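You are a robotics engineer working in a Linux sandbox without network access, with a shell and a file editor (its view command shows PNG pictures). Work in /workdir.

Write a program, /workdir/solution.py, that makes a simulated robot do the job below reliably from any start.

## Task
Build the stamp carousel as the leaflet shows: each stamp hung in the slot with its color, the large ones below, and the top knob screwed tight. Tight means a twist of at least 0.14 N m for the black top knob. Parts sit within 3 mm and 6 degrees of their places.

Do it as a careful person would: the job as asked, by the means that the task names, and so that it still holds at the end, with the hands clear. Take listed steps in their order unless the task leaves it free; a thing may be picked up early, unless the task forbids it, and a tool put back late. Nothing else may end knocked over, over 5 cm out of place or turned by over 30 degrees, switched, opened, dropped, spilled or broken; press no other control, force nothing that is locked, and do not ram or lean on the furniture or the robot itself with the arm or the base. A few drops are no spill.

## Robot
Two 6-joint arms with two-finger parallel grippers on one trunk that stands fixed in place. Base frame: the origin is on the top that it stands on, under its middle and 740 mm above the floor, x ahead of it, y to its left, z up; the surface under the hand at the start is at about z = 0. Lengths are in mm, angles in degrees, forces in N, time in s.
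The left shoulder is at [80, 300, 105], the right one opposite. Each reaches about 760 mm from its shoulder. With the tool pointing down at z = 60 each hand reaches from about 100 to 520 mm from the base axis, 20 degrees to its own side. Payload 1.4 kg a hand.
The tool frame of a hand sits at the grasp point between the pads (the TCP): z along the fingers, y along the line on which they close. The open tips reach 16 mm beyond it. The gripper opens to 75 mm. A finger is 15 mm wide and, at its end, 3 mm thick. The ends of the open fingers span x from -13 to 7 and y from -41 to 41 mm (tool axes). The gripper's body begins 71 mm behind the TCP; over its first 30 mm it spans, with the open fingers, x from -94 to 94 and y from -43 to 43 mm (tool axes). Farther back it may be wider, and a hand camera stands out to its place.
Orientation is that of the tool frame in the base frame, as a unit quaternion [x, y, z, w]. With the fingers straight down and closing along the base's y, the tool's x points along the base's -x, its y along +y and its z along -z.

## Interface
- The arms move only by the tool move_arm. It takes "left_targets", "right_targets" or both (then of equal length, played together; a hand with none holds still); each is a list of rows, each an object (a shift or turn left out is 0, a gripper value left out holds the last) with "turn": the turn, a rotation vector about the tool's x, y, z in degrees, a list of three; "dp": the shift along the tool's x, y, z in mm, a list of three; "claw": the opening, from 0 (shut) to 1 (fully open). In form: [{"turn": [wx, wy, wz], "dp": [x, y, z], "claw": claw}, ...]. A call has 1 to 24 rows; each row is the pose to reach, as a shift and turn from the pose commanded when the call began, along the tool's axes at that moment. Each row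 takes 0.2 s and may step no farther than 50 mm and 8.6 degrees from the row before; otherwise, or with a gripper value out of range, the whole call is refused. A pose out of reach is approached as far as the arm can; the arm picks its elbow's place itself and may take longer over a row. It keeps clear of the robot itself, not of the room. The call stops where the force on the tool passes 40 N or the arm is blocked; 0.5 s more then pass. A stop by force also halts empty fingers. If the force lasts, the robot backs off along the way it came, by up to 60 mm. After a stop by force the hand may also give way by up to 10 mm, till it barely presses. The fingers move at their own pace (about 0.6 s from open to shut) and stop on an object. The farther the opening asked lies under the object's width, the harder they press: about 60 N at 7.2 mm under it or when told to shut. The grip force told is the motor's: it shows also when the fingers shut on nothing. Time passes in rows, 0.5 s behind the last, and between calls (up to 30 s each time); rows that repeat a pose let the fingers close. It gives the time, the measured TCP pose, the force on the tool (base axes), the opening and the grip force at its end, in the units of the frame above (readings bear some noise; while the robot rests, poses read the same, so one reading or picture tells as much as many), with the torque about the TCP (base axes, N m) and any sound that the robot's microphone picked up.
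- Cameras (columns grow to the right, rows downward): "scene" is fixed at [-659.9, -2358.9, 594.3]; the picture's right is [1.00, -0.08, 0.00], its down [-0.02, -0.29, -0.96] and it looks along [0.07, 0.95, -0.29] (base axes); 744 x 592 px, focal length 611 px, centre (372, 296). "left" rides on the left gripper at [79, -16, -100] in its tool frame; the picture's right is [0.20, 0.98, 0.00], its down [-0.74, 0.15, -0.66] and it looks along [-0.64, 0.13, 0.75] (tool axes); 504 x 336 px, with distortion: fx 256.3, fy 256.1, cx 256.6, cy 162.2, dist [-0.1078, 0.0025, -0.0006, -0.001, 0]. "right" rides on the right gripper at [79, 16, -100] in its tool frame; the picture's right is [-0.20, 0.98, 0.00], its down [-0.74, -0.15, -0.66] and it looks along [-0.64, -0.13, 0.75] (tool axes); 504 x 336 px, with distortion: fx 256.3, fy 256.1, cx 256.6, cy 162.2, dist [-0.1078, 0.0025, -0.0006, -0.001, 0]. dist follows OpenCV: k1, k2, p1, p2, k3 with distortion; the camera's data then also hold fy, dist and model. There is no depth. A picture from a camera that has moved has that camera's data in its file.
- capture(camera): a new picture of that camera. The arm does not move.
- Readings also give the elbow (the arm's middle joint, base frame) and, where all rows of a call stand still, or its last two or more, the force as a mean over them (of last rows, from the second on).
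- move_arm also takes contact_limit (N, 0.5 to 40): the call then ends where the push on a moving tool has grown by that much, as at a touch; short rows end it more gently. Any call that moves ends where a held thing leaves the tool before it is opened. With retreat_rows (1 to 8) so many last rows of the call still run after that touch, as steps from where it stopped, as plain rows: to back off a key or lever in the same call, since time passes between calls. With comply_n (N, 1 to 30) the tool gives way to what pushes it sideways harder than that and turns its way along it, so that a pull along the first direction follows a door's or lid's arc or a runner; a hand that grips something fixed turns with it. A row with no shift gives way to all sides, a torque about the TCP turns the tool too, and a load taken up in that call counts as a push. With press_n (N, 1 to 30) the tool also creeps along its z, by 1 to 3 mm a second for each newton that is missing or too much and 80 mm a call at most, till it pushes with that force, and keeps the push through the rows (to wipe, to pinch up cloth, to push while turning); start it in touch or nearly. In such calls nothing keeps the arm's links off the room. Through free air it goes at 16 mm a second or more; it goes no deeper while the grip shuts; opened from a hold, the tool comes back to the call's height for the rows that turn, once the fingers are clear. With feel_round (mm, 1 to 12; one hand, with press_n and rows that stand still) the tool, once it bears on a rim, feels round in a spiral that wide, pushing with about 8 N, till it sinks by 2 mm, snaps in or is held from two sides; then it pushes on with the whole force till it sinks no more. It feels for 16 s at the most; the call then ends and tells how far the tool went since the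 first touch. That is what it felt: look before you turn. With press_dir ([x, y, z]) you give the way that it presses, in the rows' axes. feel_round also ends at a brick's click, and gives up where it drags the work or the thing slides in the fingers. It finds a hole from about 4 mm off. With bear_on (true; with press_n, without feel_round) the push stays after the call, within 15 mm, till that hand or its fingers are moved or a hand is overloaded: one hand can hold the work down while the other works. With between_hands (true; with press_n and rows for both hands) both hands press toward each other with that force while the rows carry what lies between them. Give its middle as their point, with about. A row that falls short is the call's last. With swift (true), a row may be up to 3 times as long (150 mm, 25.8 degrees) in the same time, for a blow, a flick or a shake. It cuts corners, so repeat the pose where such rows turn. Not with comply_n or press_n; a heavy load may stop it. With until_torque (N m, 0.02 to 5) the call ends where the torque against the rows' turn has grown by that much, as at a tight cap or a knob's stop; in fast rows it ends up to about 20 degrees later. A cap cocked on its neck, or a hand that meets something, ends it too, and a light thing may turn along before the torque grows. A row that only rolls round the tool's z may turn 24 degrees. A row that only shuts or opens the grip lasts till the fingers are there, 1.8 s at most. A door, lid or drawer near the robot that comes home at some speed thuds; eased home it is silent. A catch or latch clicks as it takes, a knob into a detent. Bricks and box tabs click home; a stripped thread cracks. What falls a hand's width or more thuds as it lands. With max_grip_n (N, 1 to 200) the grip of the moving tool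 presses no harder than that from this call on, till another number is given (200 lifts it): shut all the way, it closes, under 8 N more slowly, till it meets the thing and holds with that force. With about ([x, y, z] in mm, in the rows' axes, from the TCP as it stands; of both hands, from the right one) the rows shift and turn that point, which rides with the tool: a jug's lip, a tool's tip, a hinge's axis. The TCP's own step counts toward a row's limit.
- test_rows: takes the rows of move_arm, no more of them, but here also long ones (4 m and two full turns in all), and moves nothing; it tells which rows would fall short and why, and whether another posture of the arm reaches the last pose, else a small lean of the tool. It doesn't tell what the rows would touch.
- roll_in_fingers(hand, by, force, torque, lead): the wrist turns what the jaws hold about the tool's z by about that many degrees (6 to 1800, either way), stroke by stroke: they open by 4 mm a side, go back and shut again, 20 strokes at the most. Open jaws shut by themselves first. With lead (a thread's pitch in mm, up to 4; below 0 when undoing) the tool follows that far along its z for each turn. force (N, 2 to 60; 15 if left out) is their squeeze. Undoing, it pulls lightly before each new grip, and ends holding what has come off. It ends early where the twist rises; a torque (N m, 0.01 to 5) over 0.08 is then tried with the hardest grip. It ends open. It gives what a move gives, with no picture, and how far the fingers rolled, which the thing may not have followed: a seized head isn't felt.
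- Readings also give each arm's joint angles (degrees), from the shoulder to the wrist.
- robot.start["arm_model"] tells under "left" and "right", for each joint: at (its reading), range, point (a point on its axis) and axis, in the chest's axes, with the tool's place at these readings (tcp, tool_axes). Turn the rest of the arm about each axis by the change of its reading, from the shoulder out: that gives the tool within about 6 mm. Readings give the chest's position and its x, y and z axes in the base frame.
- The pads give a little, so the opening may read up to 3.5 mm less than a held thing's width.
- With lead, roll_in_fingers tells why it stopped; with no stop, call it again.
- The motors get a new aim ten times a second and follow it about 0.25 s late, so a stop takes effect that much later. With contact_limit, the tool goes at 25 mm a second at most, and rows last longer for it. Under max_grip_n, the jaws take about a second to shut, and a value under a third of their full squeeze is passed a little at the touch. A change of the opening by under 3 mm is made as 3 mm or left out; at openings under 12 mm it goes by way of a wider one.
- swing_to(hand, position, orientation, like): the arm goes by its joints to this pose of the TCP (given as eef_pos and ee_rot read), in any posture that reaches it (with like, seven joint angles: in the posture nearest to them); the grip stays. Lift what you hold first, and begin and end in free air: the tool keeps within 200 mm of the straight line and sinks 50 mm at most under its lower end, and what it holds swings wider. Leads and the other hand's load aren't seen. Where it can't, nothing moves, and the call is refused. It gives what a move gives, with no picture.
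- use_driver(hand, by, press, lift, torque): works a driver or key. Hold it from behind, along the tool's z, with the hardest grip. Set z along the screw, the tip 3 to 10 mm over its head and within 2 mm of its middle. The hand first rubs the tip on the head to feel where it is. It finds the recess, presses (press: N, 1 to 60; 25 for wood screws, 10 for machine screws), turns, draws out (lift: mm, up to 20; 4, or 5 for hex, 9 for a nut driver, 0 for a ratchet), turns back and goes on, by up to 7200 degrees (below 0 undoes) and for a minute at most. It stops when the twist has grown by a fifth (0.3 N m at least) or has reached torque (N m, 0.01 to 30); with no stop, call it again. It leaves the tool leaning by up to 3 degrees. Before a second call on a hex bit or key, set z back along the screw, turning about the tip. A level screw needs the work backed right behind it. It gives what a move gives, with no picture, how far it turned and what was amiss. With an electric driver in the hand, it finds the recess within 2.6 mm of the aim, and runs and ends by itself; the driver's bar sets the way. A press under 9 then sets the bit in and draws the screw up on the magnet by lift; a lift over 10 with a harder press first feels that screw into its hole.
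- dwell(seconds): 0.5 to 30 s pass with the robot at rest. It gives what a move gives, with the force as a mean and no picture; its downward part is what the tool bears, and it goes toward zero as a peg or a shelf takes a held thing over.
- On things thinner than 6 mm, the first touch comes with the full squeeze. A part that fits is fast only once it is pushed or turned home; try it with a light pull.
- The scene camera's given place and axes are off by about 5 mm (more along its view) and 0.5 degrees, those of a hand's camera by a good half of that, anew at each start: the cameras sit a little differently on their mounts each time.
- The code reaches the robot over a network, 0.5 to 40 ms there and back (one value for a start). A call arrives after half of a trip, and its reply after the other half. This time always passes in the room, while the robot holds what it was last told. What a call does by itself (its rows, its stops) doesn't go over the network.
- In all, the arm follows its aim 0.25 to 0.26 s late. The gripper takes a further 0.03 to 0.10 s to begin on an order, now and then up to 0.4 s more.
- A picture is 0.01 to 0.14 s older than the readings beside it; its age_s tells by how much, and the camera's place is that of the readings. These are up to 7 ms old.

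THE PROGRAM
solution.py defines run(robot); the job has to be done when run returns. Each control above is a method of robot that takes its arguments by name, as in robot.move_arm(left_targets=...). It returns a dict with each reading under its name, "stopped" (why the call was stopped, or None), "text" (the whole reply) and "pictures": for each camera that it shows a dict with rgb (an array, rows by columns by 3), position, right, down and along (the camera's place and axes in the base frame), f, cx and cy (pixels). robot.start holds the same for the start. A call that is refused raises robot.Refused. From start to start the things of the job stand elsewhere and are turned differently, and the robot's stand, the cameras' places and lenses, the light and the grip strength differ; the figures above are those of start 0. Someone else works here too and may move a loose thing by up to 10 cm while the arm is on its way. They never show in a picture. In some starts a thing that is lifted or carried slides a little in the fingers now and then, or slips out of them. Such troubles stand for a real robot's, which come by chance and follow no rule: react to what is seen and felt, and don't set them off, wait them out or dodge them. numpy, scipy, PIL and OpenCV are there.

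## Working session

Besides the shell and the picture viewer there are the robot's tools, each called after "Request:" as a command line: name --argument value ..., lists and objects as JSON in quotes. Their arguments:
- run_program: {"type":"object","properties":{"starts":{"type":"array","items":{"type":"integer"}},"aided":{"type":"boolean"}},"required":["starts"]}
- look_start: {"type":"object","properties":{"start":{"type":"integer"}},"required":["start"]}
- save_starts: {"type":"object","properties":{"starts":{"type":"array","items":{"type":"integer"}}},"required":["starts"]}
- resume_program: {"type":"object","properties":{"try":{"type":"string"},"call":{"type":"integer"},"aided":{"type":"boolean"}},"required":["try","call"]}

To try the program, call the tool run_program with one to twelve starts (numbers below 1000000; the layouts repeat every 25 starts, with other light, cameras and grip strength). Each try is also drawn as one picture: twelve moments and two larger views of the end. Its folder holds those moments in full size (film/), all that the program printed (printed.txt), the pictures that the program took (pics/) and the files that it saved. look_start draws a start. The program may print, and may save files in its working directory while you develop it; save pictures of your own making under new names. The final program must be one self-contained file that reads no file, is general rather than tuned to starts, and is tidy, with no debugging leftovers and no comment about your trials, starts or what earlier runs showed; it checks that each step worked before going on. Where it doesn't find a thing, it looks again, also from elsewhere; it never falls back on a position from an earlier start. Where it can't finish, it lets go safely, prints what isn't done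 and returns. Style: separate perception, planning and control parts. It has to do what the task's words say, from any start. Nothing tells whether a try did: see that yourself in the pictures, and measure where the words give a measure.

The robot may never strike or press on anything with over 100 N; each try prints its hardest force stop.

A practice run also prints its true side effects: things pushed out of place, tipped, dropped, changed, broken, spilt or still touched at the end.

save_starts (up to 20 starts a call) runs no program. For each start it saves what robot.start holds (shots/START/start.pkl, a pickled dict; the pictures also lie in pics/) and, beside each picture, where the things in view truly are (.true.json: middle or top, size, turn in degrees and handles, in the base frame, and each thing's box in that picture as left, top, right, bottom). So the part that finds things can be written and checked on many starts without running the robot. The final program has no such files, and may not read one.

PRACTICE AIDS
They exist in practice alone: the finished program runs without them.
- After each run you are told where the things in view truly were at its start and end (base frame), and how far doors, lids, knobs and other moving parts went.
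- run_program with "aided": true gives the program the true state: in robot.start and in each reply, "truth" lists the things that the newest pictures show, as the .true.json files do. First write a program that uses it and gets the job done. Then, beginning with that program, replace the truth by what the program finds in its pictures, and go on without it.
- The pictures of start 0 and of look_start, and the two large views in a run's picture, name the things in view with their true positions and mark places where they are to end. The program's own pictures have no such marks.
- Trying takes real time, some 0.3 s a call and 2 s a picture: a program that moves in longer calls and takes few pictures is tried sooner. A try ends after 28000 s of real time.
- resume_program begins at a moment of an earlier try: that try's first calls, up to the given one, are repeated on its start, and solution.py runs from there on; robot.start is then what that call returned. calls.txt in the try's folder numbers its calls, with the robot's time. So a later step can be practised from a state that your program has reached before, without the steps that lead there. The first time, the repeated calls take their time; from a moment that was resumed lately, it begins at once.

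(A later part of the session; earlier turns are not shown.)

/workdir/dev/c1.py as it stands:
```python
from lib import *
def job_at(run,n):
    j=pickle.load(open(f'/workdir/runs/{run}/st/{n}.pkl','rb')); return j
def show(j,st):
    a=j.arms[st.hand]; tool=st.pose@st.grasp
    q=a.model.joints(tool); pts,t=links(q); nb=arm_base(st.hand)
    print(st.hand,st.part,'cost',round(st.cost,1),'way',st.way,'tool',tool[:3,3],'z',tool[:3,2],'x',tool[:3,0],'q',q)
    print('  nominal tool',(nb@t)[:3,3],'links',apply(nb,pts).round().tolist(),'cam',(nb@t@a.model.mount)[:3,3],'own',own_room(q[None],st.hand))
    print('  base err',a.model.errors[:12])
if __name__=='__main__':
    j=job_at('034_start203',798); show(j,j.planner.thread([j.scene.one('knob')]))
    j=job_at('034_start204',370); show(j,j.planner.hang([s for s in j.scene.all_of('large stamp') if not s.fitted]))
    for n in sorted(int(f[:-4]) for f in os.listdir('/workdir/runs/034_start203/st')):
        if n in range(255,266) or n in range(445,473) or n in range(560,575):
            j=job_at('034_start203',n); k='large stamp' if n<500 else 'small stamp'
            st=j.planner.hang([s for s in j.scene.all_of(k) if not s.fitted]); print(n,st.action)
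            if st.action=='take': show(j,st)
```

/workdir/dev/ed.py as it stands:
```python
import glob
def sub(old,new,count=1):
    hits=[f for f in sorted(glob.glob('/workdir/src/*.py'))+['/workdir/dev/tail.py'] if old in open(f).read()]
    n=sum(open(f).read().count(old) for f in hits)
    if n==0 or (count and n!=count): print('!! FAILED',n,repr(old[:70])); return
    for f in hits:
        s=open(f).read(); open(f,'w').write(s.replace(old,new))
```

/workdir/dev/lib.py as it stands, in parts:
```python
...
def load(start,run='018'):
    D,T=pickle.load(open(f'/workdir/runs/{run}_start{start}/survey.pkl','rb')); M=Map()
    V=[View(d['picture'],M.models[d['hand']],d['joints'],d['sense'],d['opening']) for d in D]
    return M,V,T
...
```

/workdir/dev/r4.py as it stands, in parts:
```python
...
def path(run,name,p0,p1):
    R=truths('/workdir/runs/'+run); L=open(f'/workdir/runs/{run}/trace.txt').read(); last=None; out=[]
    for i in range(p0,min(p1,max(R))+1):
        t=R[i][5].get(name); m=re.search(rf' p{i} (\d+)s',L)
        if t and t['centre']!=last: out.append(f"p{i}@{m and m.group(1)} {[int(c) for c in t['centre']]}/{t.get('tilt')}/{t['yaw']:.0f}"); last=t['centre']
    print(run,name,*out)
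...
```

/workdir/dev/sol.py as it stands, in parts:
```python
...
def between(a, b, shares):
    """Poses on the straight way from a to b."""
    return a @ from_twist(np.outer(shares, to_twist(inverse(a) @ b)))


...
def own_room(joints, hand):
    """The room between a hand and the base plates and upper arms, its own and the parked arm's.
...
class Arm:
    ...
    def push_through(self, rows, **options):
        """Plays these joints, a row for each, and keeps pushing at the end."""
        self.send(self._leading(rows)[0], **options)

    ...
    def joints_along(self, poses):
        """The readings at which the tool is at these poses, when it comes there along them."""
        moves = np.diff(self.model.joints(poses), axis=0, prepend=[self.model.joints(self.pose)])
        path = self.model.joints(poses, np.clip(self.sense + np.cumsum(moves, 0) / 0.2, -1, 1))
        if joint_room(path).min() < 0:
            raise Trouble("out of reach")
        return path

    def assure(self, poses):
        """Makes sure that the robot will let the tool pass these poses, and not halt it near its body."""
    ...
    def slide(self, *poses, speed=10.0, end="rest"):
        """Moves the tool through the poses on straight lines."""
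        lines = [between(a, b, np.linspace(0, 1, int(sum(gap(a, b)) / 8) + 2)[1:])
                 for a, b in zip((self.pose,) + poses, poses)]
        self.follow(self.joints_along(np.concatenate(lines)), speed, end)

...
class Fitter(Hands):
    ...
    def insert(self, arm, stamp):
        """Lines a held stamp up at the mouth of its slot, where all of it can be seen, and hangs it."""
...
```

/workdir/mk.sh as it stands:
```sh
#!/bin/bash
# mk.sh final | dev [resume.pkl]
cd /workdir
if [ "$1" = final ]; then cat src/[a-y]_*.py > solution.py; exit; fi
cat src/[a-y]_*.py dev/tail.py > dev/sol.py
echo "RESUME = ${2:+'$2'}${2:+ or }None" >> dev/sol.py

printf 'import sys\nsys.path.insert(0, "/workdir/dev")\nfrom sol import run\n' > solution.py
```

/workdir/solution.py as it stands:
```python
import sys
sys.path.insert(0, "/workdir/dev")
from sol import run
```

```bash
cd /workdir/dev; cat > /tmp/e1.py <<'EOF'
import sys,re; sys.path.insert(0,'/workdir/dev')
from ed import sub
sub('''            arm.slide(end, speed=5, end="touch")
        arm.slide(between(start, end, [0.9])[0], way[0], end="roughly")''','''            arm.push_through(arm.joints_along(between(start, end, np.linspace(0, 1, 20)[1:])), contact_limit=18)
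        arm.slide(between(start, end, [0.9])[0], way[0], end="roughly")''')
EOF
python3 /tmp/e1.py; cd ..; echo 110 > dev/UNTIL; touch dev/VERBOSE; ls runs/062_start632/st runs/062_start635/st runs/062_start636/st runs/062_start639/st | tr '\n' ' ' | cut -c1-1500; ./mk.sh dev 062_start632/229,062_start635/451,062_start636/891,062_start639/692
```

```text
runs/062_start632/st: 105.pkl 114.pkl 123.pkl 132.pkl 140.pkl 149.pkl 162.pkl 165.pkl 167.pkl 176.pkl 188.pkl 198.pkl 210.pkl 222.pkl 229.pkl 240.pkl 249.pkl 258.pkl 263.pkl 272.pkl 281.pkl 290.pkl 294.pkl 303.pkl 313.pkl 323.pkl 332.pkl 342.pkl 351.pkl 363.pkl 380.pkl 389.pkl 400.pkl 417.pkl 426.pkl 436.pkl 445.pkl 456.pkl 474.pkl 484.pkl 496.pkl 506.pkl 521.pkl 530.pkl 543.pkl 546.pkl 552.pkl 562.pkl 571.pkl 580.pkl 590.pkl 599.pkl 608.pkl 617.pkl 628.pkl 639.pkl 643.pkl 652.pkl 663.pkl 674.pkl 683.pkl 692.pkl 695.pkl 70.pkl 704.pkl 715.pkl 726.pkl 738.pkl 754.pkl 763.pkl 772.pkl 789.pkl 80.pkl 806.pkl 817.pkl 828.pkl 837.pkl 850.pkl 859.pkl 873.pkl 96.pkl  runs/062_start635/st: 1025.pkl 1036.pkl 1050.pkl 115.pkl 126.pkl 135.pkl 144.pkl 158.pkl 161.pkl 163.pkl 165.pkl 167.pkl 169.pkl 178.pkl 193.pkl 205.pkl 216.pkl 225.pkl 228.pkl 235.pkl 237.pkl 246.pkl 260.pkl 271.pkl 283.pkl 293.pkl 307.pkl 327.pkl 339.pkl 347.pkl 357.pkl 367.pkl 379.pkl 388.pkl 391.pkl 401.pkl 412.pkl 432.pkl 444.pkl 451.pkl 461.pkl 471.pkl 479.pkl 502.pkl 512.pkl 523.pkl 533.pkl 542.pkl 554.pkl 568.pkl 577.pkl 590.pkl 595.pkl 601.pkl 603.pkl 605.pkl 614.pkl 625.pkl 629.pkl 638.pkl 642.pkl 652.pkl 662.pkl 672.pkl 682.pkl 692.pkl 695.pkl 705.pkl 715.pkl 724.pkl 736.pkl 746.pkl 750.pkl 770.pkl 774.pkl 784.pkl 793.pkl 804.pkl 813.pkl 827.pkl 835.pkl 837.pkl 849.pkl 858.pkl 868.pkl 87.pkl 880.pkl 896.pkl 899.pkl 915.pkl 926.pkl 938.pkl 957.pkl 966.pkl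 97.pkl 978.pkl 988.pkl  runs/062_start636/st: 104.pkl 13
```

Request:
resume_program --try "062_start632" --call 229 --aided true

```text
start 632: the program ran to its end; ended at 721 s after 114 calls; force stops 0; side effects: none; picture: runs/063_start632/film.png
truly, at the start (base frame, mm): long wooden sleeve middle [513.0, 421.0, 33.0], turned 117.0 degrees; large stamp wheel middle [407.0, 865.0, 15.0], turned 88.0 degrees; large red stamp middle [365.0, 667.0, 32.0], turned -15.0 degrees; large blue stamp middle [156.0, 401.0, 32.0], turned 75.0 degrees; large yellow stamp middle [218.0, 611.0, 32.0], turned -89.0 degrees; large purple stamp middle [67.0, 616.0, 32.0], turned 124.0 degrees; large green stamp middle [72.0, 744.0, 32.0], turned -13.0 degrees; large pink stamp middle [285.0, 593.0, 32.0], turned -148.0 degrees; large teal stamp middle [365.0, 540.0, 32.0], turned -120.0 degrees; large orange stamp middle [215.0, 475.0, 32.0], turned 100.0 degrees; short wooden sleeve middle [431.0, 680.0, 23.0], turned -49.0 degrees; small stamp wheel middle [328.0, 275.0, 15.0], turned -89.0 degrees; small black stamp middle [153.0, 179.0, 29.0], turned -65.0 degrees; small orange stamp middle [359.0, 140.0, 29.0], turned -162.0 degrees; small green stamp middle [190.0, 319.0, 29.0], turned -11.0 degrees; small red stamp middle [510.0, 377.0, 29.0], turned 81.0 degrees
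truly, at the end (base frame, mm): long wooden sleeve middle [333.0, 435.0, 51.0], turned 65.0 degrees; large stamp wheel middle [333.0, 435.0, 98.0], turned 58.0 degrees; large blue stamp middle [120.0, 320.0, 11.0], turned -2.0 degrees; large purple stamp middle [266.0, 421.0, 73.0], turned -77.0 degrees; large green stamp middle [296.0, 377.0, 72.0], turned -32.0 degrees; large pink stamp middle [348.0, 368.0, 73.0], turned 13.0 degrees; large teal stamp middle [214.0, 713.0, 32.0], turned -90.0 degrees; large orange stamp middle [215.0, 475.0, 32.0], turned 100.0 degrees; small stamp wheel middle [432.0, 229.0, 15.0], turned -90.0 degrees; small black stamp middle [315.0, 200.0, 29.0], turned 20.0 degrees; small orange stamp middle [359.0, 140.0, 29.0], turned -162.0 degrees; small green stamp middle [152.0, 666.0, 29.0], turned 9.0 degrees; small red stamp middle [510.0, 377.0, 29.0], turned 81.0 degrees; small blue stamp middle [111.0, 558.0, 29.0], turned 86.0 degrees; small yellow stamp middle [494.0, 491.0, 29.0], turned 165.0 degrees; brass collar middle [182.0, 543.0, 4.0], turned -10.0 degrees
Trying again: the small green stamp faces another way.
Trying again: the small green stamp faces another way.
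Trying again: the small black stamp faces another way.
Trying again: row 15 (row 15: the arm would meet the robot's body; short by 6.0 mm and 2.0 degrees).
Trying again: the hand would come too near the robot's body.
Trying again: the hand would come too near the robot's body.
Trying again: the hand would come too near the robot's body.
Trying again: the hand would come too near the robot's body.
Trying again: the hand would come too near the robot's body.
calls 343 pics 21 clock 721 real 174 cpu 86
```

Request:
resume_program --try "062_start635" --call 451 --aided true

```text
start 635: the program ran to its end; ended at 1194 s after 119 calls; force stops 0; side effects: sc large teal is still touched; picture: runs/064_start635/film.png
truly, at the start (base frame, mm): long wooden sleeve middle [427.0, 232.0, 33.0], turned 104.0 degrees; large stamp wheel middle [435.0, 431.0, 15.0], turned -94.0 degrees; large red stamp middle [306.0, 565.0, 32.0], turned 132.0 degrees; large blue stamp middle [296.0, 285.0, 32.0], turned -37.0 degrees; large yellow stamp middle [370.0, 244.0, 32.0], turned 126.0 degrees; large green stamp middle [216.0, 392.0, 32.0], turned -71.0 degrees; large pink stamp middle [274.0, 483.0, 32.0], turned 143.0 degrees; large teal stamp middle [299.0, 369.0, 32.0], turned -70.0 degrees; large orange stamp middle [59.0, 452.0, 32.0], turned 104.0 degrees; short wooden sleeve middle [465.0, 178.0, 23.0], turned -73.0 degrees; small stamp wheel middle [398.0, -55.0, 15.0], turned 131.0 degrees; small orange stamp middle [175.0, 131.0, 29.0], turned -146.0 degrees; small green stamp middle [258.0, -202.0, 29.0], turned 176.0 degrees; small red stamp middle [225.0, 156.0, 29.0], turned -12.0 degrees; small blue stamp middle [227.0, 86.0, 29.0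], turned -99.0 degrees; small yellow stamp middle [444.0, 277.0, 29.0], turned 133.0 degrees
truly, at the end (base frame, mm): long wooden sleeve middle [335.0, 140.0, 51.0], turned 83.0 degrees; large stamp wheel middle [335.0, 140.0, 98.0], turned -32.0 degrees; large red stamp middle [395.0, 103.0, 75.0], turned 58.0 degrees; large blue stamp middle [404.0, 156.0, 75.0], turned 103.0 degrees; large yellow stamp middle [372.0, 198.0, 75.0], turned 148.0 degrees; large purple stamp middle [320.0, 207.0, 75.0], turned -167.0 degrees; large green stamp middle [276.0, 176.0, 75.0], turned -123.0 degrees; large pink stamp middle [268.0, 123.0, 75.0], turned -76.0 degrees; large teal stamp middle [221.0, 179.0, 103.0], turned -82.0 degrees; large orange stamp middle [350.0, 72.0, 75.0], turned 13.0 degrees; short wooden sleeve middle [465.0, 178.0, 23.0], turned -73.0 degrees; small stamp wheel middle [398.0, -55.0, 15.0], turned 131.0 degrees; small black stamp middle [149.0, -128.0, 29.0], turned 68.0 degrees; small orange stamp middle [175.0, 131.0, 29.0], turned -146.0 degrees; small green stamp middle [258.0, -202.0, 29.0], turned 176.0 degrees; small red stamp middle [214.0, 109.0, 9.0], turned -19.0 degrees
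Trying again: the hand would come too near the robot's body.
Trying again: the large teal stamp faces another way.
calls 570 pics 26 clock 1194 real 110 cpu 46
```

```bash
cd /workdir/runs; for d in 063_start632 064_start635; do echo "== $d"; grep -E "PUSH|push from|TROUBLE|STOP|SHORT|refind|SEARCH|TAKE|TABLE" $d/trace.txt | cut -c1-150 | head -34; done; grep -A16 "PUSH" 063_start632/trace.txt | head -24 | cut -c1-170
```

```text
== 063_start632
[229 p0 0s] TAKE left small green stamp cost 4.6 tilt 12 way 0 ang 0.0 [179.2 322.2   0. ]
[233 p1 461s]   TROUBLE the small green stamp faces another way
[233 p1 461s] TAKE left small green stamp cost 4.9 tilt 12 way 0 ang 0.0 [178.7 322.1   0. ]
[243 p3 484s]   TROUBLE the small green stamp faces another way
[243 p3 484s] TAKE left small green stamp cost 5.2 tilt 12 way 0 ang 0.0 [179.  322.4   0. ]
[253 p5 504s] TABLE left small green stamp cost 4.5 tilt 13 way 0 ang 0.0 [140.  668.5   0. ]
[262 p7 519s] TAKE left collar cost 5.4 tilt 0 way 0 ang 0.0 [ 65.1 426.4   0. ]
[271 p9 533s] TABLE left collar cost 4.6 tilt 1 way 0 ang 0.0 [170.  548.4   0. ]
[280 p11 546s] TAKE left small black stamp cost 4.5 tilt 12 way 0 ang 0.0 [142.9 181.2   0. ]
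[285 p12 560s]   TROUBLE the small black stamp faces another way
[285 p12 560s] TAKE left small black stamp cost 4.6 tilt 12 way 0 ang 0.0 [143.4 180.9   0. ]
[294 p14 578s] TABLE left small black stamp cost 4.5 tilt 12 way 0 ang 0.0 [305.  203.5   0. ]
[303 p16 592s] PUSH left large blue stamp cost 13.9 tilt -49 way 0 ang 0.0 [110.4 433.9  10.1]
[303 p16 592s]   push from [110.4 353.9  10.1] lean 88.5 by [ 0. 80.] axis [-0. -1.] tool z [-0.4  0.4 -0.8]
[305 p16 607s]    SHORT left hand out of reach, approached as far as the arm can row 15 (row 15: the arm would meet the robot's body; short by 6.0 mm 
[306 p16 608s]   TROUBLE row 15 (row 15: the arm would meet the robot's body; short by 6.0 mm and 2.0 degrees)
[306 p16 608s] PUSH left large blue stamp cost 13.9 tilt -49 way 0 ang 0.0 [110.4 433.9  10.1]
[306 p16 608s]   push from [110.4 353.9  10.1] lean 88.5 by [ 0. 80.] axis [-0. -1.] tool z [-0.4  0.4 -0.8]
[309 p16 621s]   TROUBLE the hand would come too near the robot's body
[309 p16 621s] PUSH left large blue stamp cost 14.6 tilt -49 way 0 ang 0.0 [110.4 433.9  10.1]
[309 p16 621s]   push from [110.4 353.9  10.1] lean 88.5 by [ 0. 80.] axis [-0. -1.] tool z [-0.4  0.4 -0.8]
[312 p16 634s]   TROUBLE the hand would come too near the robot's body
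[312 p16 634s] PUSH left large blue stamp cost 15.4 tilt -49 way 0 ang 0.0 [110.4 433.9  10.1]
[312 p16 634s]   push from [110.4 353.9  10.1] lean 88.5 by [ 0. 80.] axis [-0. -1.] tool z [-0.4  0.4 -0.8]
[315 p16 648s]   TROUBLE the hand would come too near the robot's body
[315 p16 648s] PUSH left large blue stamp cost 16.1 tilt -49 way 0 ang 0.0 [110.4 433.9  10.1]
[315 p16 648s]   push from [110.4 353.9  10.1] lean 88.5 by [ 0. 80.] axis [-0. -1.] tool z [-0.4  0.4 -0.8]
[318 p16 661s]   TROUBLE the hand would come too near the robot's body
[318 p16 661s] PUSH left large blue stamp cost 16.9 tilt -49 way 0 ang 0.0 [110.4 433.9  10.1]
[318 p16 661s]   push from [110.4 353.9  10.1] lean 88.5 by [ 0. 80.] axis [-0. -1.] tool z [-0.4  0.4 -0.8]
[321 p16 674s]   TROUBLE the hand would come too near the robot's body
[321 p16 674s] TAKE left large pink stamp cost 2.7 tilt 12 way 2 ang 0.0 [272.2 595.9   0. ]
== 064_start635
[451 p0 0s] TAKE left knob cost 4.7 tilt 25 way 0 ang 0.0 [210.1 223.2   0. ]
[461 p2 952s] TABLE left knob cost 4.5 tilt 25 way 0 ang 0.0 [200.  -58.8   0. ]
[470 p4 967s] PUSH left large purple stamp cost 0.4 tilt -78 way 0 ang 0.0 [207.5 403.8  10.1]
[470 p4 967s]   push from [138.2 363.8  10.1] lean 88.5 by [69.3 40. ] axis [-0.4 -0.9] tool z [-0.5  0.4 -0.7]
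[477 p4 999s] SEARCH large purple stamp
[484 p7 1008s]   refind large purple stamp (220, 0.7) True [-21.    4.7] 18 label 0.0 lean 88 89
[484 p7 1008s] TAKE left large purple stamp cost 12.6 tilt -104 way 2 ang 0.0 [165.7 396.4  10.1]
[493 p9 1036s] TABLE left large purple stamp cost 10.8 tilt -105 way 0 ang 0.0 [284.6 448.1  10.1]
[503 p11 1061s] TAKE left large purple stamp cost 5.8 tilt 58 way 0 ang 0.0 [283.8 448.6  10.1]
[513 p13 1084s] TABLE left large purple stamp cost 5.0 tilt 59 way 0 ang 0.0 [245.  631.4   0. ]
[523 p15 1103s] TAKE left large purple stamp cost 0.4 tilt 25 way 0 ang 0.0 [246.8 634.    0. ]
[543 p20 1140s] TAKE left large teal stamp cost 3.0 tilt 33 way 1 ang 0.0 [219.9 169.6   0. ]
[547 p21 1148s]   refind small red stamp (125, 0.7) True [ -2.8 -21.4] -7 label 0.0 lean 88 88
[549 p21 1152s]   TROUBLE the hand would come too near the robot's body
[549 p21 1152s] TAKE right large teal stamp cost 2.2 tilt 33 way 0 ang 0.0 [219.8 169.6   0. ]
[555 p22 1166s]   TROUBLE the large teal stamp faces another way
[560 p24 1177s] TAKE right large teal stamp cost 3.1 tilt 33 way 0 ang 0.0 [219.3 171.1   0. ]
[303 p16 592s] PUSH left large blue stamp cost 13.9 tilt -49 way 0 ang 0.0 [110.4 433.9  10.1]
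[303 p16 592s]   push from [110.4 353.9  10.1] lean 88.5 by [ 0. 80.] axis [-0. -1.] tool z [-0.4  0.4 -0.8]
[304 p16 603s]        reply {'left_wrist_force': [-2.8, 0.6, -3.6], 'left_mean force': [-2.52, 0.35, -2.78], 'left_finger_force': 0.1, 'right_mean force': [0.34, -0.19, 0
[305 p16 607s]        reply {'left_wrist_force': [5.0, -2.1, -0.6], 'left_finger_force': 0.1, 'left hand out of reach, approached as far as the arm can': "row 15 (row 15:
[305 p16 607s]    SHORT left hand out of reach, approached as far as the arm can row 15 (row 15: the arm would meet the robot's body; short by 6.0 mm and 2.0 degrees)
[306 p16 608s]   TROUBLE row 15 (row 15: the arm would meet the robot's body; short by 6.0 mm and 2.0 degrees)
[306 p16 608s] PUSH left large blue stamp cost 13.9 tilt -49 way 0 ang 0.0 [110.4 433.9  10.1]
[306 p16 608s]   push from [110.4 353.9  10.1] lean 88.5 by [ 0. 80.] axis [-0. -1.] tool z [-0.4  0.4 -0.8]
[307 p16 619s]        reply {'left_wrist_force': [1.5, 0.1, -1.0], 'left_mean force': [0.77, -0.45, -0.77], 'left_finger_force': 0.1, 'right_mean force': [0.49, -0.42, 0.
[308 p16 621s]        reply {'left_wrist_force': [-0.6, -0.2, -0.6], 'left_finger_force': 0.1}
[309 p16 621s]   TROUBLE the hand would come too near the robot's body
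[309 p16 621s] PUSH left large blue stamp cost 14.6 tilt -49 way 0 ang 0.0 [110.4 433.9  10.1]
[309 p16 621s]   push from [110.4 353.9  10.1] lean 88.5 by [ 0. 80.] axis [-0. -1.] tool z [-0.4  0.4 -0.8]
[310 p16 632s]        reply {'left_wrist_force': [-0.6, -0.2, -1.5], 'left_mean force': [-0.03, -0.56, -0.19], 'left_finger_force': 0.0, 'right_mean force': [0.12, -0.2, 
[311 p16 634s]        reply {'left_wrist_force': [0.9, 0.2, -0.9], 'left_finger_force': 0.1}
[312 p16 634s]   TROUBLE the hand would come too near the robot's body
[312 p16 634s] PUSH left large blue stamp cost 15.4 tilt -49 way 0 ang 0.0 [110.4 433.9  10.1]
[312 p16 634s]   push from [110.4 353.9  10.1] lean 88.5 by [ 0. 80.] axis [-0. -1.] tool z [-0.4  0.4 -0.8]
[313 p16 646s]        reply {'left_wrist_force': [1.1, -0.1, -1.7], 'left_mean force': [0.99, 0.21, -1.02], 'left_finger_force': 0.0, 'right_mean force': [0.33, -0.26, 0.
[314 p16 648s]        reply {'left_wrist_force': [0.3, -0.8, -0.4], 'left_finger_force': 0.0}
[315 p16 648s]   TROUBLE the hand would come too near the robot's body
[315 p16 648s] PUSH left large blue stamp cost 16.1 tilt -49 way 0 ang 0.0 [110.4 433.9  10.1]
[315 p16 648s]   push from [110.4 353.9  10.1] lean 88.5 by [ 0. 80.] axis [-0. -1.] tool z [-0.4  0.4 -0.8]
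[316 p16 659s]        reply {'left_wrist_force': [-0.2, -0.3, -0.9], 'left_mean force': [-0.11, -0.15, -0.47], 'left_finger_force': 0.1, 'right_mean force': [0.52, -0.47,
```

Request:
resume_program --try "062_start636" --call 891 --aided true

```text
start 636: the program ran to its end; ended at 2308 s after 111 calls; force stops 0; side effects: none; picture: runs/065_start636/film.png
truly, at the start (base frame, mm): long wooden sleeve middle [504.0, -325.0, 33.0], turned 65.0 degrees; large stamp wheel middle [421.0, 55.0, 15.0], turned -50.0 degrees; large yellow stamp middle [205.0, 153.0, 32.0], turned -178.0 degrees; large purple stamp middle [339.0, 261.0, 32.0], turned 158.0 degrees; large green stamp middle [410.0, 248.0, 32.0], turned -102.0 degrees; large pink stamp middle [65.0, -153.0, 32.0], turned 63.0 degrees; large teal stamp middle [229.0, 264.0, 32.0], turned 41.0 degrees; large orange stamp middle [169.0, -183.0, 32.0], turned -150.0 degrees; short wooden sleeve middle [360.0, -290.0, 23.0], turned -120.0 degrees; small stamp wheel middle [422.0, -456.0, 15.0], turned -175.0 degrees; small black stamp middle [158.0, -392.0, 29.0], turned 109.0 degrees; small orange stamp middle [264.0, -371.0, 29.0], turned -71.0 degrees; small green stamp middle [233.0, -187.0, 29.0], turned 92.0 degrees; small red stamp middle [132.0, -324.0, 29.0], turned -164.0 degrees; small blue stamp middle [230.0, -51.0, 29.0], turned 34.0 degrees; small yellow stamp middle [272.0, -279.0, 29.0], turned -169.0 degrees
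truly, at the end (base frame, mm): large stamp wheel middle [335.0, -160.0, 98.0], turned -177.0 degrees; large red stamp middle [264.0, -164.0, 75.0], turned -87.0 degrees; large blue stamp middle [288.0, -211.0, 75.0], turned -42.0 degrees; large yellow stamp middle [339.0, -231.0, 75.0], turned 4.0 degrees; large purple stamp middle [387.0, -206.0, 75.0], turned 49.0 degrees; large green stamp middle [404.0, -156.0, 75.0], turned 93.0 degrees; large orange stamp middle [283.0, -114.0, 75.0], turned -132.0 degrees; short wooden sleeve middle [335.0, -160.0, 136.0], turned -125.0 degrees; small stamp wheel middle [335.0, -160.0, 173.0], turned 102.0 degrees; small black stamp middle [118.0, -334.0, 11.0], turned -62.0 degrees; small orange stamp middle [286.0, -145.0, 153.0], turned -107.0 degrees; small green stamp middle [297.0, -193.0, 153.0], turned -47.0 degrees; small red stamp middle [345.0, -210.0, 153.0], turned 13.0 degrees; small blue stamp middle [384.0, -176.0, 153.0], turned 73.0 degrees; small yellow stamp middle [374.0, -125.0, 153.0], turned 132.0 degrees; brass collar middle [294.0, -442.0, 4.0], turned 81.0 degrees
Trying again: the hand would come too near the robot's body.
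Trying again: the hand would come too near the robot's body.
Trying again: the hand would come too near the robot's body.
Trying again: the hand would come too near the robot's body.
Trying again: the hand would come too near the robot's body.
Trying again: the hand would come too near the robot's body.
Trying again: the hand would come too near the robot's body.
Trying again: the hand would come too near the robot's body.
Trying again: the hand would come too near the robot's body.
Trying again: the hand would come too near the robot's body.
Trying again: the hand would come too near the robot's body.
Trying again: the hand would come too near the robot's body.
Trying again: the hand would come too near the robot's body.
Trying again: the hand would come too near the robot's body.
Trying again: the hand would come too near the robot's body.
Trying again: the hand would come too near the robot's body.
Trying again: the hand would come too near the robot's body.
Trying again: the hand would come too near the robot's body.
Trying again: the hand would come too near the robot's body.
Trying again: the hand would come too near the robot's body.
Trying again: the hand would come too near the robot's body.
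calls 1002 pics 10 clock 2308 real 343 cpu 253
```

Request:
resume_program --try "062_start639" --call 692 --aided true

```text
start 639: the program ran to its end; ended at 1719 s after 111 calls; force stops 0; side effects: none; picture: runs/066_start639/film.png
truly, at the start (base frame, mm): long wooden sleeve middle [246.0, 126.0, 33.0], turned -109.0 degrees; large stamp wheel middle [391.0, 299.0, 15.0], turned -47.0 degrees; large red stamp middle [218.0, 245.0, 32.0], turned -170.0 degrees; large blue stamp middle [214.0, 506.0, 32.0], turned 30.0 degrees; large yellow stamp middle [165.0, 146.0, 32.0], turned -77.0 degrees; large purple stamp middle [121.0, 71.0, 32.0], turned 108.0 degrees; large orange stamp middle [442.0, 127.0, 32.0], turned -86.0 degrees; short wooden sleeve middle [212.0, -263.0, 23.0], turned -20.0 degrees; small stamp wheel middle [394.0, -192.0, 15.0], turned -32.0 degrees; small orange stamp middle [207.0, -202.0, 29.0], turned 172.0 degrees; small green stamp middle [159.0, -319.0, 29.0], turned 121.0 degrees; small red stamp middle [152.0, 14.0, 29.0], turned -111.0 degrees; small blue stamp middle [518.0, 32.0, 29.0], turned -141.0 degrees; small yellow stamp middle [267.0, -296.0, 29.0], turned -171.0 degrees; black top knob middle [448.0, 28.0, 15.0], turned -45.0 degrees; binder front cover middle [465.0, -396.0, 16.0], turned 0.0 degrees
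truly, at the end (base frame, mm): long wooden sleeve middle [335.0, 40.0, 51.0], turned -169.0 degrees; large stamp wheel middle [335.0, 40.0, 98.0], turned 30.0 degrees; large red stamp middle [395.0, 75.0, 75.0], turned 120.0 degrees; large blue stamp middle [353.0, 109.0, 75.0], turned 166.0 degrees; large yellow stamp middle [299.0, 100.0, 75.0], turned -150.0 degrees; large purple stamp middle [268.0, 59.0, 75.0], turned -105.0 degrees; large green stamp middle [275.0, 6.0, 75.0], turned -61.0 degrees; large pink stamp middle [317.0, -26.0, 75.0], turned -16.0 degrees; large teal stamp middle [369.0, -20.0, 75.0], turned 30.0 degrees; large orange stamp middle [402.0, 23.0, 75.0], turned 77.0 degrees; short wooden sleeve middle [335.0, 40.0, 136.0], turned 53.0 degrees; small stamp wheel middle [334.0, 40.0, 173.0], turned -41.0 degrees; small black stamp middle [189.0, 168.0, 29.0], turned -28.0 degrees; small orange stamp middle [383.0, 57.0, 153.0], turned 108.0 degrees; small green stamp middle [344.0, 91.0, 153.0], turned 169.0 degrees; small red stamp middle [295.0, 73.0, 153.0], turned -132.0 degrees
calls 803 pics 24 clock 1718 real 142 cpu 60
```

```bash
cd /workdir/dev; cat > w12.py <<'EOF'
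from c1 import *
import glob
def loadall(f):
    out=[]
    with open(f,'rb') as h:
        while True:
            try: out.append(pickle.load(h))
            except EOFError: return out
R=[]
for f in sorted(glob.glob('/workdir/runs/0[56]*/assure.pkl')):
    for ok,(hand,cmd,rows) in loadall(f):
        r=own_room(rows,hand); R.append((ok,r.min(),f.split('/')[3],hand,rows[r.argmin()],rows))
pickle.dump(R,open('assured.pkl','wb'))
ok=np.array([r[0] for r in R]); m=np.array([r[1] for r in R])
print(len(R),ok.sum())
for lo in (-9,2,3,4,5,6,7,8,9,10,12,15):
    s=(m>=lo)&(m<{-9:2,10:12,12:15,15:99}.get(lo,lo+1)); print(lo,s.sum(),(~ok[s]).sum())
for r in R:
    if r[2][:3] in('063','065','064','066') and r[1]<12: print(r[2],r[0],round(r[1],1),r[4].round())
EOF
python3 w12.py; sed -n 1,60p body3.py
```

```text
1111 1015
-9 19 16
2 8 7
3 20 15
4 15 9
5 41 35
6 13 5
7 9 2
8 9 1
9 10 5
10 20 1
12 20 0
15 816 0
063_start632 True 9.0 [ 13. -35. 143.  62.  -6. -48.]
063_start632 True 10.5 [ 93. -20. 141.  57.   2. -20.]
063_start632 False 3.5 [-22.  -0. 133.  80.  -7. -47.]
063_start632 False 3.5 [-22.  -0. 133.  80.  -7. -47.]
063_start632 False 3.5 [-22.  -0. 133.  80.  -7. -47.]
063_start632 False 3.5 [-22.  -0. 133.  80.  -7. -47.]
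063_start632 False 3.5 [-22.  -0. 133.  80.  -7. -47.]
064_start635 True 6.9 [ -3.   2. 134.  86. -26. -64.]
064_start635 True 8.4 [ 51.  -9. 137.  69.   5. -33.]
064_start635 False 6.4 [-29. -31. 145.  41.  14.  26.]
065_start636 True 7.4 [-28.  -1. 135.  75.  -4.   8.]
065_start636 False -0.9 [ -4.  -5. 137.  81.  12.  43.]
065_start636 False -0.9 [ -4.  -5. 137.  81.  12.  43.]
065_start636 False -0.9 [ -4.  -5. 137.  81.  12.  43.]
065_start636 False -0.9 [ -4.  -5. 137.  81.  12.  43.]
065_start636 False 5.3 [ -7.   3. 132.  78.  13.  10.]
065_start636 False -0.9 [ -4.  -5. 137.  81.  12.  43.]
065_start636 False 5.3 [ -7.   3. 132.  78.  13.  10.]
065_start636 False -0.9 [ -4.  -5. 137.  81.  12.  43.]
065_start636 False 5.3 [ -7.   3. 132.  78.  13.  10.]
065_start636 False -0.9 [ -4.  -5. 137.  81.  12.  43.]
065_start636 False 5.3 [ -7.   3. 132.  78.  13.  10.]
065_start636 False -0.9 [ -4.  -5. 137.  81.  12.  43.]
065_start636 False 5.3 [ -7.   3. 132.  78.  13.  10.]
065_start636 False -0.9 [ -4.  -5. 137.  81.  12.  43.]
065_start636 False 5.3 [ -7.   3. 132.  78.  13.  10.]
065_start636 False -0.8 [ -4.  -5. 137.  81.  12.  43.]
065_start636 False 5.3 [ -7.   3. 132.  78.  13.  10.]
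065_start636 False -0.8 [ -4.  -5. 137.  81.  12.  43.]
065_start636 False 5.3 [ -7.   3. 132.  78.  13.  10.]
065_start636 False -0.8 [ -4.  -5. 137.  81.  12.  43.]
065_start636 False 5.3 [ -7.   3. 132.  78.  13.  10.]
066_start639 True 11.9 [-35. -18. 139.  68.  -9.  22.]
066_start639 True 0.3 [  9.  -6. 136.  82.  -7. -83.]
import sys, pickle
sys.path.insert(0, '/workdir/dev')
from sol import *
import sol
def run(robot):
    rng = np.random.default_rng(robot.start['left_eef_pos'][0].__hash__() % 1000); out = []
    arms = {hand: Arm(robot, hand, ArmModel(hand)) for hand in SIDES}
    for hand, arm in arms.items():
        arm.synchronize(); arm.grip(SHUT); arm.follow([parked(hand)], end='roughly')
    for hand, arm in arms.items():
        base = arm_base(hand); other = arm_base('left' if hand == 'right' else 'right')[:3, 3]
        for where, count in (('other', 260), ('mast', 260)):
            n = 0
            while n < count:
                centre = other if where == 'other' else np.array([-20., 0, 0])
                a = rng.uniform(-180, 180); r = rng.uniform(50, 170) if where == 'other' else rng.uniform(60, 170); z = rng.choice([rng.uniform(0, 70), rng.uniform(20, 260)])
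                place = centre + direction(a) * r + z * UP
                if place[0] < -30: continue
                tool = tool_pose(place, rng.uniform(0, 360), rng.uniform(-45, 60))
                away = direction(a) + (0.6 * direction(0) if where == 'mast' else 0)
                hover = shifted(tool, unit(away) * 130)
                q = solve_joints(inverse(base) @ between(hover, tool, np.linspace(0, 1, 8)))
                if joint_room(q).min() < 3 or own_room(q, hand).min() < 15: continue
                n += 1
                rows = np.vstack([np.linspace(arm.command, q[0], 8)[1:], q[-1:]])
                arm.claw = 43 / 75
                try: rep = robot.test_rows(**arm._rows(rows))
                except robot.Refused as e: rep = {'text': 'REFUSED ' + str(e)}
                out.append((hand, where, hover, tool, rep['text']))
    pickle.dump((out, {h: a.joints for h, a in arms.items()}), open('body3.pkl', 'wb'))
```

```bash
cd /workdir; ls; ls dev | head -80; wc -l src/*; cat mk.sh
```

```text
dev
mk.sh
pics
runs
shots
solution.py
src
start0
DROP.off
DROP.off2
EXP.oblique
EXP.stress
UNTIL
V5.pkl
VERBOSE
__pycache__
an7.py
an7b.py
an7c.py
assured.pkl
b1.py
b2.py
b3.py
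b4.py
b5.py
body.pkl
body.py
body2.pkl
body3.py
c1.py
c2.py
c3.py
c4.py
c5.py
c6.py
c7.py
c8.py
c9.py
cal6.pkl
cal6b.pkl
cam.py
drops.py
drv.py
e3.py
e4.py
e5.py
ed.py
errfit.py
ex.py
f1.py
f2.py
fing.pkl
fing.py
fing2.py
g1.py
g2.py
g3.py
g4.py
gn.py
h1.py
h10.py
h11.py
h2.py
h3.py
h4.py
h5.py
h6.py
h7.py
h8.py
h9.py
hard.pkl
k1.py
k2.py
kin.py
lib.py
meas.py
mont.py
n1.py
n2.py
p1.py
p2.py
p3.py
pv.py
q1.py
r1.py
r2.py
r3.py
r4.py
   115 src/a_geometry.py
   148 src/b_arm.py
   171 src/c_parts.py
   207 src/d_view.py
    87 src/e_map.py
   175 src/f_find.py
   343 src/f_scene.py
   195 src/g_space.py
   521 src/h_plan.py
   183 src/k_control.py
   419 src/l_skills.py
   216 src/m_job.py
  2780 total
#!/bin/bash
# mk.sh final | dev [resume.pkl]
cd /workdir
if [ "$1" = final ]; then cat src/[a-y]_*.py > solution.py; exit; fi
cat src/[a-y]_*.py dev/tail.py > dev/sol.py
echo "RESUME = ${2:+'$2'}${2:+ or }None" >> dev/sol.py

printf 'import sys\nsys.path.insert(0, "/workdir/dev")\nfrom sol import run\n' > solution.py
```

```bash
cd /workdir; diff -ru /tmp/src_057 src | head -400
```

```text
diff -ru /tmp/src_057/f_scene.py src/f_scene.py
--- /tmp/src_057/f_scene.py	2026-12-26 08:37:38.732991170 +0000
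+++ src/f_scene.py	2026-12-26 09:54:14.147739042 +0000
@@ -226,11 +226,12 @@
             wheel.dots = name_colors([median_color(dot) for dot in np.swapaxes(colors, 0, 1)], PALETTES[wheel.kind])
 
     def review(self, view, skip=None):
-        """Checks the resting parts against a new picture, and follows those that were moved."""
+        """Checks the resting parts against a new picture, and follows those that were moved if it shows them from above."""
         fits = {part: self.sight(view, part) for part in self.parts if part.resting and part is not skip}
         self.map.adjust()
         for part, fit in fits.items():
-            if fit and fit.support < 0.42 and fit.samples > 40 and (part.color or part.dots or part.kind not in PALETTES):
+            gone = fit and fit.support < 0.42 and fit.samples > 40 and unit(view.pose[:3, 3] - part.centre)[2] > 0.25
+            if gone and (part.color or part.dots or part.kind not in PALETTES):
                 self.refind([view], part, 125, 0.7)
 
     @staticmethod
diff -ru /tmp/src_057/h_plan.py src/h_plan.py
--- /tmp/src_057/h_plan.py	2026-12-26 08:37:38.733011380 +0000
+++ src/h_plan.py	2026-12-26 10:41:56.119833155 +0000
@@ -62,6 +62,7 @@
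 SLOT_LEAD = (3, -2)
 ROUTE_FLOOR, POST_HOVER, TURN_STEP = 64.0, POST_TOP + 14, 15
 CAROUSEL_RADIUS, NEIGHBOURHOOD = 96.0, 140.0
+PUSH_LENGTH, PUSH_OPENING, PUSH_TILTS = 80.0, 14.0, (10, 22, 34, 44, 54, 62)
 FINISHED = [turned("", (88, 40), (88, 107)).points, turned("", (71, 120), (71, 182)).points]
 
 
@@ -100,6 +101,11 @@
     return (tools @ standing(0, 0, np.negative(distances))).reshape(-1, 4, 4)
 
 
+def hover_over(part):
+    """The rise from the table at which the fingertips pass over a part."""
+    return (np.concatenate(part.hulls)[:, 2].max() + 12) * UP
+
+
 def neck_play(wheel):
     """How far a stamp is raised in its slot for the plate to be in the middle of its neck."""
     return (STAMPS[CARRIES[wheel]][3] - FLARE_TOP - PLATE_TOP) / 2
@@ -107,8 +113,8 @@
 
 @dataclass
 class Step:
-    """One thing to do with a part: to "take" it, to bring it to the "table", the "post" or its "slot",
-    or to "turn" the wheel by it. pose is where it is or is to go, way one of WAYS."""
+    """One thing to do with a part: to "take" or "push" it, to bring it to the "table", the "post" or its
+    "slot", or to "turn" the wheel by it. pose is where it is or is to go, way one of WAYS."""
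     cost: float
     action: str = ""
     hand: str = ""
@@ -148,7 +154,7 @@
 class Planner:
     """Chooses steps by their costs, which grow as a pose gets cramped or awkward."""
 
-    SWITCH, REPEAT, TURN, BLIND, OBLIQUE, RELAY = 0.4, 1.2, 1.5, 2.0, 2.0, 4.5
+    SWITCH, REPEAT, TURN, BLIND, OBLIQUE, RELAY, PUSH = 0.4, 1.2, 1.5, 2.0, 2.0, 4.5, 8.0
 
     def __init__(self, scene, arms):
         self.scene, self.arms = scene, arms
@@ -342,6 +348,41 @@
         near.sort(key=lambda other: (not self.takes([part], without=other), part.distance(other.centre)))
         return next((step for other in near if (step := self.clear_away([other])).cost < np.inf), Step(np.inf))
 
+    def taking_cost(self, part, **changes):
+        return min((hold.costs.min() for hold in self.takes([part], **changes)), default=np.inf)
+
+    def push_start(self, hand, part, shift):
+        """The cost of pushing a part by this shift, and the pose at which the fingertips come down behind it."""
+        points, hover, turn = apply(part.pose, part.shape.cloud), hover_over(part), rot(2, heading(shift))
+        middle, places = points.mean(0) * [1, 1, 0], box(np.arange(-58, 0, 7), (-13, 0, 13), [0])
+        tips = aimed_tools(middle, HEADINGS[::2], PUSH_TILTS, [FINGER[-1, 0]])[:, None] @ standing(0, 0, 0, HEADINGS[::3])
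+        tips = raised(tips.reshape(-1, 4, 4), 0, 1, PUSH_OPENING)
+        ahead, aside = np.moveaxis((points - middle) @ turn - places[:, None], -1, 0)[:2]
+        misses = np.where((ahead > 0) & (abs(aside) < 6), ahead, np.inf).min(1)
+        starts = shifted(tips[:, None], places @ turn.T)
+        costs = self.penalties(hand, starts) + misses / 8 + abs(places[:, 1]) / 3
+        for space, way in ((self.space(hand, [part]), [shift / 2]), (self.space(hand, [part]), [shift, shift + hover]),
+                           (self.space(hand, [part], points[:, None]), [0 * UP, hover / 2, hover])):
+            costs[costs < np.inf] += space.costs(shifted(starts[costs < np.inf, None], way), PUSH_OPENING) * 0.67
+        return costs.min(), starts[least(costs)]
+
+    def push(self, part):
+        """The best way to push a toppled part on with the fingertips, if it is then much easier to take."""
+        points, steps, limit = apply(part.pose, part.shape.cloud), [], self.taking_cost(part) - self.PUSH
+        if limit < 0:
+            return None
+        for hand, shift in itertools.product(self.hands, circle(PUSH_LENGTH, count=12)):
+            rooms = self.space(hand, [part]).around(balls(points + np.linspace(0, 1, 5)[:, None, None] * shift, 0))
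+            if rooms.min() < min(rooms[0], 8) - 1 or points[:, 0].min() + shift[0] < 0:
+                continue
+            cost, start = self.push_start(hand, part, shift)
+            if cost < np.inf:
+                moved = [Part(part.kind, Place(shifted(part.pose, share * shift), part.place.rest)) for share in (0.7, 1.4)]
+                onward = min(self.taking_cost(moved[0], without=part), self.taking_cost(moved[1], without=part) + 8, 20) - rooms[-1] / 10
+                steps.append(Step(cost / 2 + onward, "push", hand, part, inverse(part.pose) @ start, shifted(part.pose, shift)))
+        self.steps = steps
+        return cheapest(steps) if cheapest(steps).cost < limit else None
+
     def thread(self, parts):
         """The next step toward putting the one part in this list on the post."""
         part, holds, steps = parts[0], self.holds(parts), []
diff -ru /tmp/src_057/l_skills.py src/l_skills.py
--- /tmp/src_057/l_skills.py	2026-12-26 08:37:38.733032280 +0000
+++ src/l_skills.py	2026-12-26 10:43:20.047202373 +0000
@@ -164,6 +164,21 @@
             self.confirm(self.look_down_way(arm, tool, step.way), part)
         arm.slide(lifted(tool, slant, rise), speed=20, end="roughly")
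 
+    def push(self, step):
+        """Sets the fingertips down behind a toppled part and pushes it on. It then has to be sought."""
+        arm, part = self.arms[step.hand], step.part
+        start, end = part.pose @ step.grasp, step.pose @ step.grasp
+        way = [shifted(end, hover_over(part)), shifted(start, hover_over(part)), start, end]
+        arm.grip(PUSH_OPENING)
+        self.travel(arm, way[0])
+        self.planner.last = (arm.hand, start)
+        arm.assure(np.concatenate([between(a, b, np.linspace(0, 1, 6)) for a, b in zip(way, way[1:])]))
+        with self.way_out(arm, way[0]):
+            arm.slide(way[1], start)
+            part.place, part.lost = Place(between(part.pose, step.pose, [0.7])[0], part.place.rest), True
+            arm.push_through(arm.joints_along(between(start, end, np.linspace(0, 1, 20)[1:])), contact_limit=18)
+        arm.slide(between(start, end, [0.9])[0], way[0], end="roughly")
+
 
 class Fitter(Hands):
     """Putting parts on the post, hanging stamps and screwing the knob."""
diff -ru /tmp/src_057/m_job.py src/m_job.py
--- /tmp/src_057/m_job.py	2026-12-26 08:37:38.733048170 +0000
+++ src/m_job.py	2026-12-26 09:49:36.179410970 +0000
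@@ -130,14 +130,17 @@
         step = plan(parts)
         if step.cost == np.inf:
             step = self.planner.make_way(parts[0])
-            parts[0].abandoned = step.cost == np.inf
+        if parts[0].lying and step.part in (None, parts[0]):
+            step = self.planner.push(parts[0]) or step
+        parts[0].abandoned = step.cost == np.inf
         return self.perform(step)
 
     def perform(self, step):
         if step.cost == np.inf:
             raise Trouble("no hand can do the next step")
         self.focus = step.part
-        {"take": self.take, "table": self.leave, "post": self.thread, "slot": self.hang, "turn": self.turn}[step.action](step)
+        {"take": self.take, "push": self.push, "table": self.leave, "post": self.thread, "slot": self.hang,
+         "turn": self.turn}[step.action](step)
 
     def persist(self, pending, act, patience):
         """Acts on the parts that pending lists until there are none, and tries again after trouble.
```

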